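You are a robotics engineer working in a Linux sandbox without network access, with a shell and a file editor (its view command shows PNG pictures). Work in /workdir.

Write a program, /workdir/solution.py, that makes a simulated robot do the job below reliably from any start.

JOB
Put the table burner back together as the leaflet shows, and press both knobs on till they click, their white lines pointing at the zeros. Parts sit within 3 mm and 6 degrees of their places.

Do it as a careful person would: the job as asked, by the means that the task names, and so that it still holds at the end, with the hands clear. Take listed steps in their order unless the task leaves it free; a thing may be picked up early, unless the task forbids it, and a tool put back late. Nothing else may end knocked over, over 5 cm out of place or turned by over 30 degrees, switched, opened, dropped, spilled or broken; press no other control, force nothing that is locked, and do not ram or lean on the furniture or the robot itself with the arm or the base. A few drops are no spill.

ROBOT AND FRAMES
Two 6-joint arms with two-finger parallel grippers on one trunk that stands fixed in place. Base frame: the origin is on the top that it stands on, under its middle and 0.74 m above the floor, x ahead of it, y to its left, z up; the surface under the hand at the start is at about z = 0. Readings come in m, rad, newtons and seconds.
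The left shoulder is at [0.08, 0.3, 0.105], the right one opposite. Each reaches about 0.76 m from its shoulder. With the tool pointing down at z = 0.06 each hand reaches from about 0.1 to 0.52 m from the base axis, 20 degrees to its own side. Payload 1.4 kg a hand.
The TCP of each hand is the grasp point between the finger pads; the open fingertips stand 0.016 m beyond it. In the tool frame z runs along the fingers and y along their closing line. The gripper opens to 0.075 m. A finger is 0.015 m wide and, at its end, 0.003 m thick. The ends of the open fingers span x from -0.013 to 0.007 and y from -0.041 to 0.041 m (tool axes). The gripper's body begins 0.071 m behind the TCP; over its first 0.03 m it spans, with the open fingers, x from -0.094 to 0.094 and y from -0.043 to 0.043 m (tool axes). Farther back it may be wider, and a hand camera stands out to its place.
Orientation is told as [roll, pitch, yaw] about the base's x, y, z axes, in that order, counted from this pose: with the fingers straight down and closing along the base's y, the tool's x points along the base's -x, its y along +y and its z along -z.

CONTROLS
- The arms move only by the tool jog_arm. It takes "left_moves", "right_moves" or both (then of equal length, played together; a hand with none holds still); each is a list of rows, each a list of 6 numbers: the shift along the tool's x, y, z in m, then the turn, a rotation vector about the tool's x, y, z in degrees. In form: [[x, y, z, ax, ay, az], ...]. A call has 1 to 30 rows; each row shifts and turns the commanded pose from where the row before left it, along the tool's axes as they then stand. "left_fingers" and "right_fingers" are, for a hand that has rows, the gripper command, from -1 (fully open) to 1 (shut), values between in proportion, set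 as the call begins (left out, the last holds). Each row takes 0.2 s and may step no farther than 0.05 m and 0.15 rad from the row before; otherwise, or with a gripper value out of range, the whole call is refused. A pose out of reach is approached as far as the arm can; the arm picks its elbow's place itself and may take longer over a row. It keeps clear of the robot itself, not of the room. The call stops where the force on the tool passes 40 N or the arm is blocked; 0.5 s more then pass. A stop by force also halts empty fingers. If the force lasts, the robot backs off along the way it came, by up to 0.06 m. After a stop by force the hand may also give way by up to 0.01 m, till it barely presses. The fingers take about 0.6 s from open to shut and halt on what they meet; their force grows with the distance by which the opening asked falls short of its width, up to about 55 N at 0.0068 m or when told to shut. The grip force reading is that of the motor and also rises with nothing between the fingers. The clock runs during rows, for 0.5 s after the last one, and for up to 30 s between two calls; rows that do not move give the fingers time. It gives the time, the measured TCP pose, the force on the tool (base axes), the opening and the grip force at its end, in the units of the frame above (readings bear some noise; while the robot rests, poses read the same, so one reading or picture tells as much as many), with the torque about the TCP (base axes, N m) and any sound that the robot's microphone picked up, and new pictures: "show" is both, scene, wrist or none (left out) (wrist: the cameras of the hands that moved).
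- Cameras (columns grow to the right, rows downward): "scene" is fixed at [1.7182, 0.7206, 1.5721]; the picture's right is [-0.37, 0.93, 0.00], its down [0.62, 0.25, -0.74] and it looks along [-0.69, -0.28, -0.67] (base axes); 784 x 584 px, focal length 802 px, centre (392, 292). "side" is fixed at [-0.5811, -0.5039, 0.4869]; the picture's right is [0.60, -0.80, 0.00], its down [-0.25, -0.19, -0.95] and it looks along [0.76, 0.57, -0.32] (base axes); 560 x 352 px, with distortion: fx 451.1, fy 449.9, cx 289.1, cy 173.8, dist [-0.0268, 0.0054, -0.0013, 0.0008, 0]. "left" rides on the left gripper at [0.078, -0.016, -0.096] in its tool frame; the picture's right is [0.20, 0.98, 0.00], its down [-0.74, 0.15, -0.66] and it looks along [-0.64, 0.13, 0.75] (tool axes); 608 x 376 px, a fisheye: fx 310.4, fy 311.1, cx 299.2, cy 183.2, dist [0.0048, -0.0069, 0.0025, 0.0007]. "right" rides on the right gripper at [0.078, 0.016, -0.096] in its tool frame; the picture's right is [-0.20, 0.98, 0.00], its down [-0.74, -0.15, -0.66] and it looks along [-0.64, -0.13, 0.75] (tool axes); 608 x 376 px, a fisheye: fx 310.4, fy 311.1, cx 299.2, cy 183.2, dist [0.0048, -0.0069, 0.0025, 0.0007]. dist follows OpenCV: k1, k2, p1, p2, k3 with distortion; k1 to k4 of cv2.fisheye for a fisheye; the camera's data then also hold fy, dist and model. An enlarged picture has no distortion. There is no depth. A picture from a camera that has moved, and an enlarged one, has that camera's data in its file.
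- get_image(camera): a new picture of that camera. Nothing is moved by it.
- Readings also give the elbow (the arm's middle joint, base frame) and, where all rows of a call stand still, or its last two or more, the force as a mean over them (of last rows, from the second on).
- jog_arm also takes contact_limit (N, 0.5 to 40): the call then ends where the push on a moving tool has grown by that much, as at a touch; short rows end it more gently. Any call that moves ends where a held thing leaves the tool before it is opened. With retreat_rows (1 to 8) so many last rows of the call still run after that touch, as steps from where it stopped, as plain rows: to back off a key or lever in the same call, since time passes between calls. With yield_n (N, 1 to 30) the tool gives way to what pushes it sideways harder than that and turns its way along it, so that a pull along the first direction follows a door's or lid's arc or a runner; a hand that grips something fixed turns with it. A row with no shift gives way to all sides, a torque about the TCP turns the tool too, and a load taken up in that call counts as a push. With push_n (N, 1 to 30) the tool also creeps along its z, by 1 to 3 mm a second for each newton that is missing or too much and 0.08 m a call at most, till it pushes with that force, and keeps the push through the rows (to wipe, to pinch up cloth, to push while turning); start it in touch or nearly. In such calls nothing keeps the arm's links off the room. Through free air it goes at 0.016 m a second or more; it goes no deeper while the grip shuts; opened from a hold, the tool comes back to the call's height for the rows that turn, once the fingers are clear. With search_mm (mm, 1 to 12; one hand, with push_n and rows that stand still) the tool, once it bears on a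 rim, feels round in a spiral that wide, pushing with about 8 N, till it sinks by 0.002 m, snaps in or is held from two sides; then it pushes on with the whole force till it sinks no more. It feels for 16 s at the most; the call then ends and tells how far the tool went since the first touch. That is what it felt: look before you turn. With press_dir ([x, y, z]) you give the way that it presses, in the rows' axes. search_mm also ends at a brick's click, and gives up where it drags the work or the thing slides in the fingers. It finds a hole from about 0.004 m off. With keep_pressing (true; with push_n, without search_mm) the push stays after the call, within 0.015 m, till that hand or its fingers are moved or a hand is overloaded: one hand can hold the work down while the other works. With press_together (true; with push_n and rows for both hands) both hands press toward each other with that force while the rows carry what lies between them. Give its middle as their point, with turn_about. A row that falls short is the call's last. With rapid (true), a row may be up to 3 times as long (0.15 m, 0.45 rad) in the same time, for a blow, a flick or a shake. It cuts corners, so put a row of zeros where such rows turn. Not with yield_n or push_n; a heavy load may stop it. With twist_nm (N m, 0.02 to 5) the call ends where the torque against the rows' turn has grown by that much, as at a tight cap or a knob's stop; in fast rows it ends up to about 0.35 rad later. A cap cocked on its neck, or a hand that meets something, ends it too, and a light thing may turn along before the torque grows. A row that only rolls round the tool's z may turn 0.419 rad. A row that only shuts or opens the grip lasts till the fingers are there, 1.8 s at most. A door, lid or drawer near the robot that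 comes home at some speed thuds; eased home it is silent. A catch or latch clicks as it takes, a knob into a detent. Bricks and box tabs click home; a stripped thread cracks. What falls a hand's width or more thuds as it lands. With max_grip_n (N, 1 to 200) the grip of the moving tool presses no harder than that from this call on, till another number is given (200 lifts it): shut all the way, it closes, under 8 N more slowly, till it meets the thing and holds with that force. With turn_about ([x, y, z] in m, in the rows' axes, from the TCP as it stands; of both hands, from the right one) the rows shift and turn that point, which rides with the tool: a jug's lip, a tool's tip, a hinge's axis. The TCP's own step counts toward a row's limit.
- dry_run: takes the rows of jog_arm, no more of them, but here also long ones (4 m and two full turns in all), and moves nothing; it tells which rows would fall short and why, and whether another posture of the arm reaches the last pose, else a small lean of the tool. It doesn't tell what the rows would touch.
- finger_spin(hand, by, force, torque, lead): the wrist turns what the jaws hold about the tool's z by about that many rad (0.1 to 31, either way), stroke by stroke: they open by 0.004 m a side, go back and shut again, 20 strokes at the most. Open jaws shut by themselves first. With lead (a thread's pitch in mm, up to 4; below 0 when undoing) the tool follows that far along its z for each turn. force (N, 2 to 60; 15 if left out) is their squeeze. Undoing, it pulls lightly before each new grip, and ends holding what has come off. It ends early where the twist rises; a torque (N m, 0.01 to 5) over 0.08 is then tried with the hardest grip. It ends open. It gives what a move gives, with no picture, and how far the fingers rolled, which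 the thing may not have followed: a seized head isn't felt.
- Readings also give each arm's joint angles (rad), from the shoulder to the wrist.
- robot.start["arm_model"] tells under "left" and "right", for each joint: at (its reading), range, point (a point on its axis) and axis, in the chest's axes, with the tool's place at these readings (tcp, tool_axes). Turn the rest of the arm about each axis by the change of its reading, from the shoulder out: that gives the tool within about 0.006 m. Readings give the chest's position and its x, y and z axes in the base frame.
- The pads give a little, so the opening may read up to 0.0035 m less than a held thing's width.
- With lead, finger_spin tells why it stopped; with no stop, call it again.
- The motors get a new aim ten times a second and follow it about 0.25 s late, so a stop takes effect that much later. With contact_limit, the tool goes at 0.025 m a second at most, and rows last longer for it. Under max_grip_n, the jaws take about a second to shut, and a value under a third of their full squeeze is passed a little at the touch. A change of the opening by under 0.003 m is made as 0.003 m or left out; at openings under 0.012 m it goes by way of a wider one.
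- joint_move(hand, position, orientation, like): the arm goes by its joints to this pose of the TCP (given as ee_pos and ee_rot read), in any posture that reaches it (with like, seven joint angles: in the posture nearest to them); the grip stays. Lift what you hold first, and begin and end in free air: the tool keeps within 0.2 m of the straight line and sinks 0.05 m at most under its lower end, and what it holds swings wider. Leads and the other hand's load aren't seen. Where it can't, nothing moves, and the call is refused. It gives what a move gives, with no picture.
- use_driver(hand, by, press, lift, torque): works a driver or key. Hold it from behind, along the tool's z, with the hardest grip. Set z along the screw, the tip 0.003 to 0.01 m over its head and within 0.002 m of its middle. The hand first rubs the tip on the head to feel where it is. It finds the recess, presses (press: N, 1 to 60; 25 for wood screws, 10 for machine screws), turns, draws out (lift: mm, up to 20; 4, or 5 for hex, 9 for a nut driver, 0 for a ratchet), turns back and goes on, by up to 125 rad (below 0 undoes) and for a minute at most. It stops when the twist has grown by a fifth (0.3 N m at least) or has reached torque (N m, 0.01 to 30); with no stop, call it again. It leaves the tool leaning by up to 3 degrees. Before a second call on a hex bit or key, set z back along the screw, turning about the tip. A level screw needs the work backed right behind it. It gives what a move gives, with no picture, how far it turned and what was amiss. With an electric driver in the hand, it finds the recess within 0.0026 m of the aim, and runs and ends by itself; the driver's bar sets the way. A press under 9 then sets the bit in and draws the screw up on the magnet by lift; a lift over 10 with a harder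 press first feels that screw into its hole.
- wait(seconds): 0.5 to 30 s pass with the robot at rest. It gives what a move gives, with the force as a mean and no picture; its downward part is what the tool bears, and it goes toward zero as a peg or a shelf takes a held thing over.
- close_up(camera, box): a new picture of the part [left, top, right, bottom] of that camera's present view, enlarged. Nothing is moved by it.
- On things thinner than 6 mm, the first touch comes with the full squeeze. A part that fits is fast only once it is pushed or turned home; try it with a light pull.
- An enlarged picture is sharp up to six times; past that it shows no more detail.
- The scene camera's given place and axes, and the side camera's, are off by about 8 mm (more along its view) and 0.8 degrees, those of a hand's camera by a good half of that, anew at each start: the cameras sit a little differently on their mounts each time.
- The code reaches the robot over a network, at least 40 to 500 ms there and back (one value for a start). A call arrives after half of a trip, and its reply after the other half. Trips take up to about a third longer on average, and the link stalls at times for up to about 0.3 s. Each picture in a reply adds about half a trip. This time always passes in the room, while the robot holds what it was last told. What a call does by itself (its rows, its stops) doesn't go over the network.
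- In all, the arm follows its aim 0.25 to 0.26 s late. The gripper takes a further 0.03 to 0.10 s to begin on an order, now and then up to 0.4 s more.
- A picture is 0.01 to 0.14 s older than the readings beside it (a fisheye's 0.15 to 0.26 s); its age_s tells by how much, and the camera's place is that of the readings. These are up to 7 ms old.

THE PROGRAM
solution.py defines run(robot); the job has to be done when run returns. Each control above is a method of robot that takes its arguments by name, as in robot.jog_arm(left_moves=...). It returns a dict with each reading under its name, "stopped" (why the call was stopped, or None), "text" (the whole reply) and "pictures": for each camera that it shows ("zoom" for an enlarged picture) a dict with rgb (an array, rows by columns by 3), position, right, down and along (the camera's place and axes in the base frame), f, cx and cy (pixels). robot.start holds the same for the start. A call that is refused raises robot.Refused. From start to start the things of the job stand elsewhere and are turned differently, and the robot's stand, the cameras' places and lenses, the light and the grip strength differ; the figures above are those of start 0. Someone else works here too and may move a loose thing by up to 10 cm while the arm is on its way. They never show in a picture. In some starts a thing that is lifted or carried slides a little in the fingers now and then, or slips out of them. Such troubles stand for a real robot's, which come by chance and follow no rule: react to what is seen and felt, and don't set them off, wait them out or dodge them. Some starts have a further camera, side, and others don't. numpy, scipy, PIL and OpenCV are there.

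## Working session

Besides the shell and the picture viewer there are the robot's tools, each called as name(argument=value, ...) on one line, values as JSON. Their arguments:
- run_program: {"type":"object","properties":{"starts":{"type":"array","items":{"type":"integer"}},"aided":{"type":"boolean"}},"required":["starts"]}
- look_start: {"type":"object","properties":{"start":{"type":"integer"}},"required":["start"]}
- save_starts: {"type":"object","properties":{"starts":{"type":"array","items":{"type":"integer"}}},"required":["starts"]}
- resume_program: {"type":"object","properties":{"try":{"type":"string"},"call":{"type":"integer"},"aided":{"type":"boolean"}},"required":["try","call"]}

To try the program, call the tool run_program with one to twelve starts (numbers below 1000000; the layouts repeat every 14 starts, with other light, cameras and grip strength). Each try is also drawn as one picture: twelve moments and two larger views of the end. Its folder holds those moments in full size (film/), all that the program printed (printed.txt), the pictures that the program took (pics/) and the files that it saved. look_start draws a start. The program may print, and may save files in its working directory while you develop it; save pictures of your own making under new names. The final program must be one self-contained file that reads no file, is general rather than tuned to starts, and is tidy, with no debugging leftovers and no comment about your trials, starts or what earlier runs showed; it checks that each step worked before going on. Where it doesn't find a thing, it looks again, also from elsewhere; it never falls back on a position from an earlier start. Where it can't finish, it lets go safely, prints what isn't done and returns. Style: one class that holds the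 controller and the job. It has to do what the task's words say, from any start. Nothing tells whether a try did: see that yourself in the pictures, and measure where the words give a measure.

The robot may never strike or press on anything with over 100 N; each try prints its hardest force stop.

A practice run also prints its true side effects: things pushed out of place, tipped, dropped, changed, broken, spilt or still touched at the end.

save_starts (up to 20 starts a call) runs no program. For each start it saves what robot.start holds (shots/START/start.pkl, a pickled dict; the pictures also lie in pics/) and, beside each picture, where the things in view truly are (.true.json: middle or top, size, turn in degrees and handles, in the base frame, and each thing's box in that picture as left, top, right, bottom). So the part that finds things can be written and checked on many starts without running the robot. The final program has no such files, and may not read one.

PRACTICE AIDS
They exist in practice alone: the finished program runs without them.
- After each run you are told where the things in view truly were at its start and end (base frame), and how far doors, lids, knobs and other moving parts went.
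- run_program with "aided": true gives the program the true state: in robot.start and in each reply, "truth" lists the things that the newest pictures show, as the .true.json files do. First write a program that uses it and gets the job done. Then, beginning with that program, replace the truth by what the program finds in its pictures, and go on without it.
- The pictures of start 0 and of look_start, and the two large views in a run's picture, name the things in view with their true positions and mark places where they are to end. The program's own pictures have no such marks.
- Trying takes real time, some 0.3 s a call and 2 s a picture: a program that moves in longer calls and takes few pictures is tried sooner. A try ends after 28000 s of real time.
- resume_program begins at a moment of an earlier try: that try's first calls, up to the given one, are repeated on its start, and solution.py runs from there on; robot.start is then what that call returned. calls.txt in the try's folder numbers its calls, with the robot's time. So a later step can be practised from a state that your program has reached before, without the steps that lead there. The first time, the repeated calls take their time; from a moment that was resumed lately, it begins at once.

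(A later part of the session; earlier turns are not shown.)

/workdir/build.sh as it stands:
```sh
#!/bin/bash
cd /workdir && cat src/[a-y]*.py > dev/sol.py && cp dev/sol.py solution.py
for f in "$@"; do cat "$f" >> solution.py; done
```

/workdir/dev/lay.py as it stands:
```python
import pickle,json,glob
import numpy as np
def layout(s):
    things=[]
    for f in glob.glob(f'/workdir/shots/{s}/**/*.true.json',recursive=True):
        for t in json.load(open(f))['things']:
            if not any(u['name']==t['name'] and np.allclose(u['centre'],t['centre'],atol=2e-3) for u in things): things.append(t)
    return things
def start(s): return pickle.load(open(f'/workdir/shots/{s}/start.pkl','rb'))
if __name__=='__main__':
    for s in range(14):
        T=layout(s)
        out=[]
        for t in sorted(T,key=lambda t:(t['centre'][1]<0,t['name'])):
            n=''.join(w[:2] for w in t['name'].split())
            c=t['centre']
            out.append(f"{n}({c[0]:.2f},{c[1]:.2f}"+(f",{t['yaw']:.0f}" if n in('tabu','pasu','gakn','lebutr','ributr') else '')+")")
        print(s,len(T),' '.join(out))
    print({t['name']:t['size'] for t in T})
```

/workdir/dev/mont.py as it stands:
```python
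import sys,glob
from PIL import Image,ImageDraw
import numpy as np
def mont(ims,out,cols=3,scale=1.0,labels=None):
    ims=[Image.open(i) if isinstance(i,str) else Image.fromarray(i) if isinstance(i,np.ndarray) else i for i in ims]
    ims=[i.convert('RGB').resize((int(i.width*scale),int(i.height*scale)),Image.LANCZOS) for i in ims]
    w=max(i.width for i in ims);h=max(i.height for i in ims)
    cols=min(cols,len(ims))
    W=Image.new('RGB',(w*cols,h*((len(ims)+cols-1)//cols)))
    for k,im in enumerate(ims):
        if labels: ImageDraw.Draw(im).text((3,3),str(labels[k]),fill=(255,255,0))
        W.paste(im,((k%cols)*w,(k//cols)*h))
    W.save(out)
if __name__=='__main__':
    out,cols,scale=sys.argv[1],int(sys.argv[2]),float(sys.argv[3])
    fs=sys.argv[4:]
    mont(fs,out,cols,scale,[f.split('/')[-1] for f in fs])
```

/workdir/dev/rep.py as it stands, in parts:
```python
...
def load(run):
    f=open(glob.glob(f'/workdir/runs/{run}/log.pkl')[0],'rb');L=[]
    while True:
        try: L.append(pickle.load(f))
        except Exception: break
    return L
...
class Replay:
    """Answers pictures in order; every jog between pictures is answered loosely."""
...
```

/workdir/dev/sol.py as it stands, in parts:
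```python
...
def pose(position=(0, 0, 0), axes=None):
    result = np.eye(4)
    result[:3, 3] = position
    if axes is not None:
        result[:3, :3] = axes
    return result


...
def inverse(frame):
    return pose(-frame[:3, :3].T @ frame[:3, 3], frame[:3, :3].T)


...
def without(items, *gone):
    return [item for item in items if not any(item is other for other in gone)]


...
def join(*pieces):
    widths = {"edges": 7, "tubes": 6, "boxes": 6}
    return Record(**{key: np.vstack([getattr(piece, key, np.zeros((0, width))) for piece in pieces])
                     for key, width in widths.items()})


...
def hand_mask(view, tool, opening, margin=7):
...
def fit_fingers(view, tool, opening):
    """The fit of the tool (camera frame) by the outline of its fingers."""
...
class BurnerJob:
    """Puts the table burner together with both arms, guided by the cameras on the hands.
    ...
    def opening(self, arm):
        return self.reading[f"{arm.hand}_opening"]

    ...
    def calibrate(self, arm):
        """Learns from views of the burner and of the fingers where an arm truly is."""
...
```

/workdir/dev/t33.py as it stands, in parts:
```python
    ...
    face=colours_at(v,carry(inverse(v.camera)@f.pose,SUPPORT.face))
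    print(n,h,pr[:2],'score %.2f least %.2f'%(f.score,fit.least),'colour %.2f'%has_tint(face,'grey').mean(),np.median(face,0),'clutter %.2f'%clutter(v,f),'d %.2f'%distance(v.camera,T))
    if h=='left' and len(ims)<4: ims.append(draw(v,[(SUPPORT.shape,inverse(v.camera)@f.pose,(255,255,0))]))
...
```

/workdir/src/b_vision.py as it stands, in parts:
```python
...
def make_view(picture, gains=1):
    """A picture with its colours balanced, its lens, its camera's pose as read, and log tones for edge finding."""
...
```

save_starts(starts=[1040,1041,1042,1043,1044,1045,1046,1047,1048,1049,1050,1051,1052,1053,1054,1055,1056,1057,1058,1059])

```text
shots/1040: start.pkl, pics/000_scene.true.json, pics/000_right.true.json, pics/000_left.true.json, pics/000_side.true.json
shots/1041: start.pkl, pics/000_scene.true.json, pics/000_right.true.json, pics/000_left.true.json, pics/000_side.true.json
shots/1042: start.pkl, pics/000_scene.true.json, pics/000_right.true.json, pics/000_left.true.json, pics/000_side.true.json
shots/1043: start.pkl, pics/000_scene.true.json, pics/000_right.true.json, pics/000_left.true.json, pics/000_side.true.json
shots/1044: start.pkl, pics/000_scene.true.json, pics/000_right.true.json, pics/000_left.true.json, pics/000_side.true.json
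shots/1045: start.pkl, pics/000_scene.true.json, pics/000_right.true.json, pics/000_left.true.json, pics/000_side.true.json
shots/1046: start.pkl, pics/000_scene.true.json, pics/000_right.true.json, pics/000_left.true.json, pics/000_side.true.json
shots/1047: start.pkl, pics/000_scene.true.json, pics/000_right.true.json, pics/000_left.true.json, pics/000_side.true.json
shots/1048: start.pkl, pics/000_scene.true.json, pics/000_right.true.json, pics/000_left.true.json, pics/000_side.true.json
shots/1049: start.pkl, pics/000_scene.true.json, pics/000_right.true.json, pics/000_left.true.json, pics/000_side.true.json
shots/1050: start.pkl, pics/000_scene.true.json, pics/000_right.true.json, pics/000_left.true.json, pics/000_side.true.json
shots/1051: start.pkl, pics/000_scene.true.json, pics/000_right.true.json, pics/000_left.true.json, pics/000_side.true.json
shots/1052: start.pkl, pics/000_scene.true.json, pics/000_right.true.json, pics/000_left.true.json, pics/000_side.true.json
shots/1053: start.pkl, pics/000_scene.true.json, pics/000_right.true.json, pics/000_left.true.json, pics/000_side.true.json
shots/1054: start.pkl, pics/000_scene.true.json, pics/000_right.true.json, pics/000_left.true.json, pics/000_side.true.json
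shots/1055: start.pkl, pics/000_scene.true.json, pics/000_right.true.json, pics/000_left.true.json, pics/000_side.true.json
shots/1056: start.pkl, pics/000_scene.true.json, pics/000_right.true.json, pics/000_left.true.json, pics/000_side.true.json
shots/1057: start.pkl, pics/000_scene.true.json, pics/000_right.true.json, pics/000_left.true.json, pics/000_side.true.json
shots/1058: start.pkl, pics/000_scene.true.json, pics/000_right.true.json, pics/000_left.true.json, pics/000_side.true.json
shots/1059: start.pkl, pics/000_scene.true.json, pics/000_right.true.json, pics/000_left.true.json, pics/000_side.true.json
```

save_starts(starts=[1060,1061,1062,1063,1064,1065,1066,1067,1068,1069,1070,1071,1072,1073,1074,1075,1076,1077,1078,1079])

```text
shots/1060: start.pkl, pics/000_scene.true.json, pics/000_right.true.json, pics/000_left.true.json, pics/000_side.true.json
shots/1061: start.pkl, pics/000_scene.true.json, pics/000_right.true.json, pics/000_left.true.json, pics/000_side.true.json
shots/1062: start.pkl, pics/000_scene.true.json, pics/000_right.true.json, pics/000_left.true.json, pics/000_side.true.json
shots/1063: start.pkl, pics/000_scene.true.json, pics/000_right.true.json, pics/000_left.true.json, pics/000_side.true.json
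shots/1064: start.pkl, pics/000_scene.true.json, pics/000_right.true.json, pics/000_left.true.json, pics/000_side.true.json
shots/1065: start.pkl, pics/000_scene.true.json, pics/000_right.true.json, pics/000_left.true.json, pics/000_side.true.json
shots/1066: start.pkl, pics/000_scene.true.json, pics/000_right.true.json, pics/000_left.true.json, pics/000_side.true.json
shots/1067: start.pkl, pics/000_scene.true.json, pics/000_right.true.json, pics/000_left.true.json, pics/000_side.true.json
shots/1068: start.pkl, pics/000_scene.true.json, pics/000_right.true.json, pics/000_left.true.json, pics/000_side.true.json
shots/1069: start.pkl, pics/000_scene.true.json, pics/000_right.true.json, pics/000_left.true.json, pics/000_side.true.json
shots/1070: start.pkl, pics/000_scene.true.json, pics/000_right.true.json, pics/000_left.true.json, pics/000_side.true.json
shots/1071: start.pkl, pics/000_scene.true.json, pics/000_right.true.json, pics/000_left.true.json, pics/000_side.true.json
shots/1072: start.pkl, pics/000_scene.true.json, pics/000_right.true.json, pics/000_left.true.json, pics/000_side.true.json
shots/1073: start.pkl, pics/000_scene.true.json, pics/000_right.true.json, pics/000_left.true.json, pics/000_side.true.json
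shots/1074: start.pkl, pics/000_scene.true.json, pics/000_right.true.json, pics/000_left.true.json, pics/000_side.true.json
shots/1075: start.pkl, pics/000_scene.true.json, pics/000_right.true.json, pics/000_left.true.json, pics/000_side.true.json
shots/1076: start.pkl, pics/000_scene.true.json, pics/000_right.true.json, pics/000_left.true.json, pics/000_side.true.json
shots/1077: start.pkl, pics/000_scene.true.json, pics/000_right.true.json, pics/000_left.true.json, pics/000_side.true.json
shots/1078: start.pkl, pics/000_scene.true.json, pics/000_right.true.json, pics/000_left.true.json, pics/000_side.true.json
shots/1079: start.pkl, pics/000_scene.true.json, pics/000_right.true.json, pics/000_left.true.json, pics/000_side.true.json
```

```bash
cd /workdir/dev; export OMP_NUM_THREADS=1 OPENBLAS_NUM_THREADS=1; cat > t37.py <<'EOF'
from rep import *
import os
class R: pass
rows=[];ims={}
for s in sorted(os.listdir('../shots'),key=int):
    r=R();r.start=pickle.load(open(f'../shots/{s}/start.pkl','rb'));job=BurnerJob(r)
    for a in job.arms:
        v=a.lens;m=cv2.erode(hand_mask(v,inverse(a.mount),job.opening(a),0),np.ones((25,25),np.uint8))>0
        g=v.rgb.astype(np.float32).mean(-1);noise=np.median(np.abs(g-cv2.blur(g,(5,5)))[m])/(np.median(g[m])+20)*100
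        gr=lambda x:np.percentile(np.hypot(cv2.Sobel(x,-1,1,0),cv2.Sobel(x,-1,0,1)),99.3)
        sharp=gr(g)/gr(cv2.GaussianBlur(g,(0,0),2))
        fv=Record(**vars(v));fit=fit_fingers(fv,inverse(a.mount),job.opening(a))
        rows.append((s+a.hand[0],np.median(g[m]),g.mean(),(g>250).mean()*100,noise,sharp,np.log(a.gains).max(),fit.score));ims[rows[-1][0]]=(v.rgb,make_view(r.start['pictures'][a.hand],a.gains).rgb)
A=np.array([r[1:] for r in rows]);print('finger mean sat noise sharp cast fit')
print(np.percentile(A,[0,1,5,50,95,99,100],axis=0));pick=[]
for j,sg in((1,1),(1,-1),(2,-1),(3,-1),(4,1),(5,-1),(6,1)):
    o=np.argsort(sg*A[:,j])[:5];print(j,sg,[(rows[i][0],round(float(A[i,j]),2)) for i in o]);pick+=[rows[i][0] for i in o[:3 if j==5 else 2 if j in(3,4) else 1]]
mont([ims[p][0] for p in pick]+[ims['166l'][1]],'o.png',3,labels=pick+['166l bal'])
im=cv2.imread('o.png');cv2.imwrite('o.png',cv2.resize(im,None,fx=.7,fy=.7,interpolation=cv2.INTER_AREA))
EOF
timeout 560 python t37.py
```

```text
finger mean sat noise sharp cast fit
[[ 22.67  49.93   0.     0.7    1.55   0.     0.57]
 [ 29.12  67.56   0.     0.89   1.68   0.01   0.64]
 [ 35.48  76.52   0.     1.05   1.78   0.01   0.7 ]
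 [ 50.   100.28   0.06   1.71   2.11   0.06   0.77]
 [ 75.67 121.28  10.68   3.19   2.48   0.16   0.81]
 [ 87.76 128.55  12.33   3.6    2.66   0.27   0.83]
 [ 98.67 135.27  13.33   4.34   2.82   0.75   0.84]]
1 1 [('1058r', 49.93), ('1017l', 57.63), ('3r', 65.34), ('149l', 67.22), ('1003l', 71.04)]
1 -1 [('1060r', 135.27), ('1015r', 128.76), ('3l', 128.73), ('121r', 128.59), ('112l', 128.12)]
2 -1 [('144r', 13.33), ('1012r', 13.12), ('101r', 12.36), ('4r', 12.34), ('1024r', 12.23)]
3 -1 [('126r', 4.34), ('1024l', 3.74), ('1009l', 3.61), ('1047l', 3.61), ('1009r', 3.57)]
4 1 [('148r', 1.55), ('1011r', 1.57), ('1053r', 1.65), ('104r', 1.68), ('144r', 1.69)]
5 -1 [('166l', 0.75), ('1056r', 0.29), ('1004l', 0.28), ('1006l', 0.28), ('145r', 0.23)]
6 1 [('1046l', 0.57), ('136r', 0.62), ('8l', 0.62), ('1032r', 0.64), ('1060r', 0.65)]
```

View /workdir/dev/o.png

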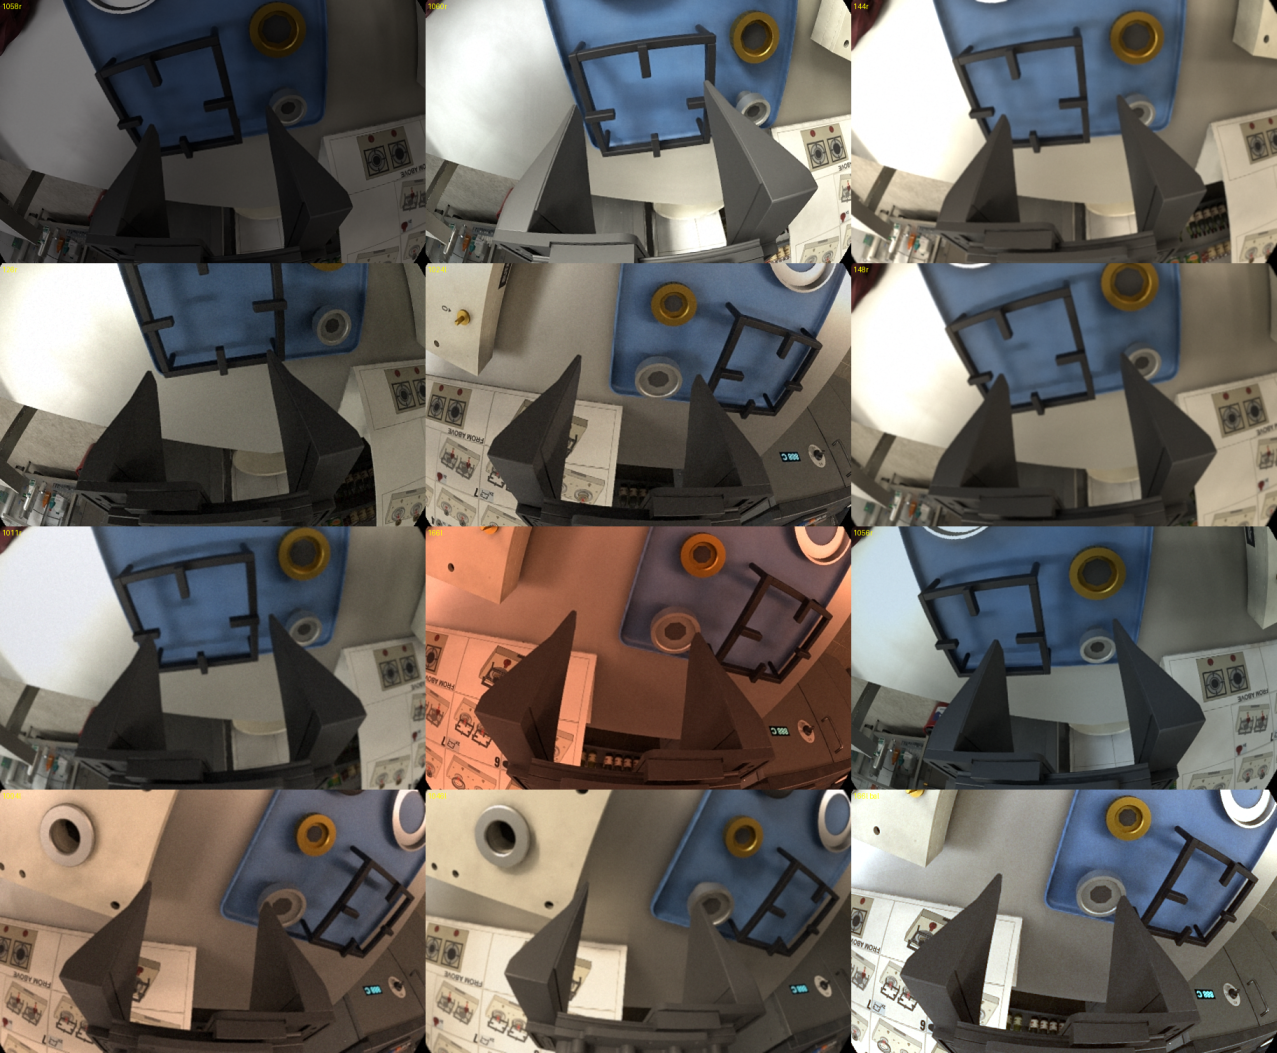

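```bash
cd /workdir/dev; export OMP_NUM_THREADS=1 OPENBLAS_NUM_THREADS=1; cp -r ../src src_052; cat > t38.py <<'EOF'
"""Darkened replays."""
import sys,types,rep
from rep import *
import lay
def mod(path):
    m=types.ModuleType('m');exec(compile(''.join(open(f).read() for f in sorted(glob.glob(path+'/*.py'))),'s','exec'),m.__dict__);return m
od=rep.dec;K=[1]
def dec(r):
    r=od(r)
    for p in (r.get('pictures') or {}).values(): p['rgb']=np.clip(p['rgb']*K[0]+np.random.default_rng(0).normal(size=p['rgb'].shape)*1.5*(K[0]<1),0,255).round().astype(np.uint8)
    return r
rep.dec=dec
path=sys.argv[1]
for run in sys.argv[2:]:
  L=load(run)
  for K[0] in(1,.5,.33):
    m=mod(path);R=Replay(L);job=m.BurnerJob(R);S=[]
    def skip(arm,goal,opening=None):
        while L[R.n+1][0]=='jog_arm': R.n+=1;job.reading=L[R.n][2]
    job.travel=skip;of=m.find_parts;off=m.fit_fingers;F=[]
    def fp(*a):
        r=of(*a);S.extend(p.score for p in r);return r
    def ff(*a):
        r=off(*a);F.append(r.score);return r
    m.find_parts=fp;m.fit_fingers=ff
    try:
        for a in job.arms: job.calibrate(a)
    except BaseException as e: print('ERR',e)
    T=[t for t in lay.layout(int(run.split('start')[1])%14)]
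    ok=[p for p in job.loose if any(t['name'].replace('gas ','')==p.kind.name and np.hypot(*(p.pose[:2,3]-t['centre'][:2]))<.02 for t in T)]
    print(run,K,'dets',len(S),'score %.2f'%np.mean(S),'fingers %.2f %.2f'%(np.mean(F),min(F)),'right',len(ok),'sure',sum(p.sure for p in ok),'ghosts',[(p.kind.name,bool(p.sure)) for p in without(job.loose,*ok)],'trays',len(job.trays),flush=True)
EOF
(timeout 560 python t38.py ../src 049_start1 049_start4 > a.txt 2>&1 & timeout 560 python t38.py ../src 049_start11 047_start10  > b.txt 2>&1; wait); cut -c1-200 a.txt b.txt
```

```text
049_start1 [1] dets 55 score 0.64 fingers 0.78 0.76 right 12 sure 9 ghosts [] trays 2
049_start1 [0.5] dets 55 score 0.62 fingers 0.77 0.75 right 12 sure 9 ghosts [] trays 2
049_start1 [0.33] dets 55 score 0.59 fingers 0.77 0.74 right 12 sure 9 ghosts [] trays 2
049_start4 [1] dets 50 score 0.70 fingers 0.81 0.78 right 12 sure 8 ghosts [] trays 2
049_start4 [0.5] dets 54 score 0.68 fingers 0.80 0.77 right 12 sure 9 ghosts [] trays 2
049_start4 [0.33] dets 53 score 0.66 fingers 0.79 0.76 right 12 sure 9 ghosts [] trays 2
049_start11 [1] dets 55 score 0.73 fingers 0.81 0.79 right 12 sure 10 ghosts [] trays 2
049_start11 [0.5] dets 58 score 0.69 fingers 0.80 0.78 right 12 sure 10 ghosts [] trays 2
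049_start11 [0.33] dets 57 score 0.67 fingers 0.79 0.77 right 12 sure 10 ghosts [] trays 2
047_start10 [1] dets 49 score 0.64 fingers 0.77 0.73 right 12 sure 8 ghosts [] trays 2
047_start10 [0.5] dets 46 score 0.61 fingers 0.76 0.71 right 12 sure 8 ghosts [] trays 2
047_start10 [0.33] dets 46 score 0.59 fingers 0.75 0.69 right 12 sure 8 ghosts [] trays 2
```

```bash
cd /workdir; ./build.sh; awk 'length>120{print FILENAME": "FNR}' solution.py; tail -3 solution.py
```

```text
def run(robot):
    BurnerJob(robot).work()
```

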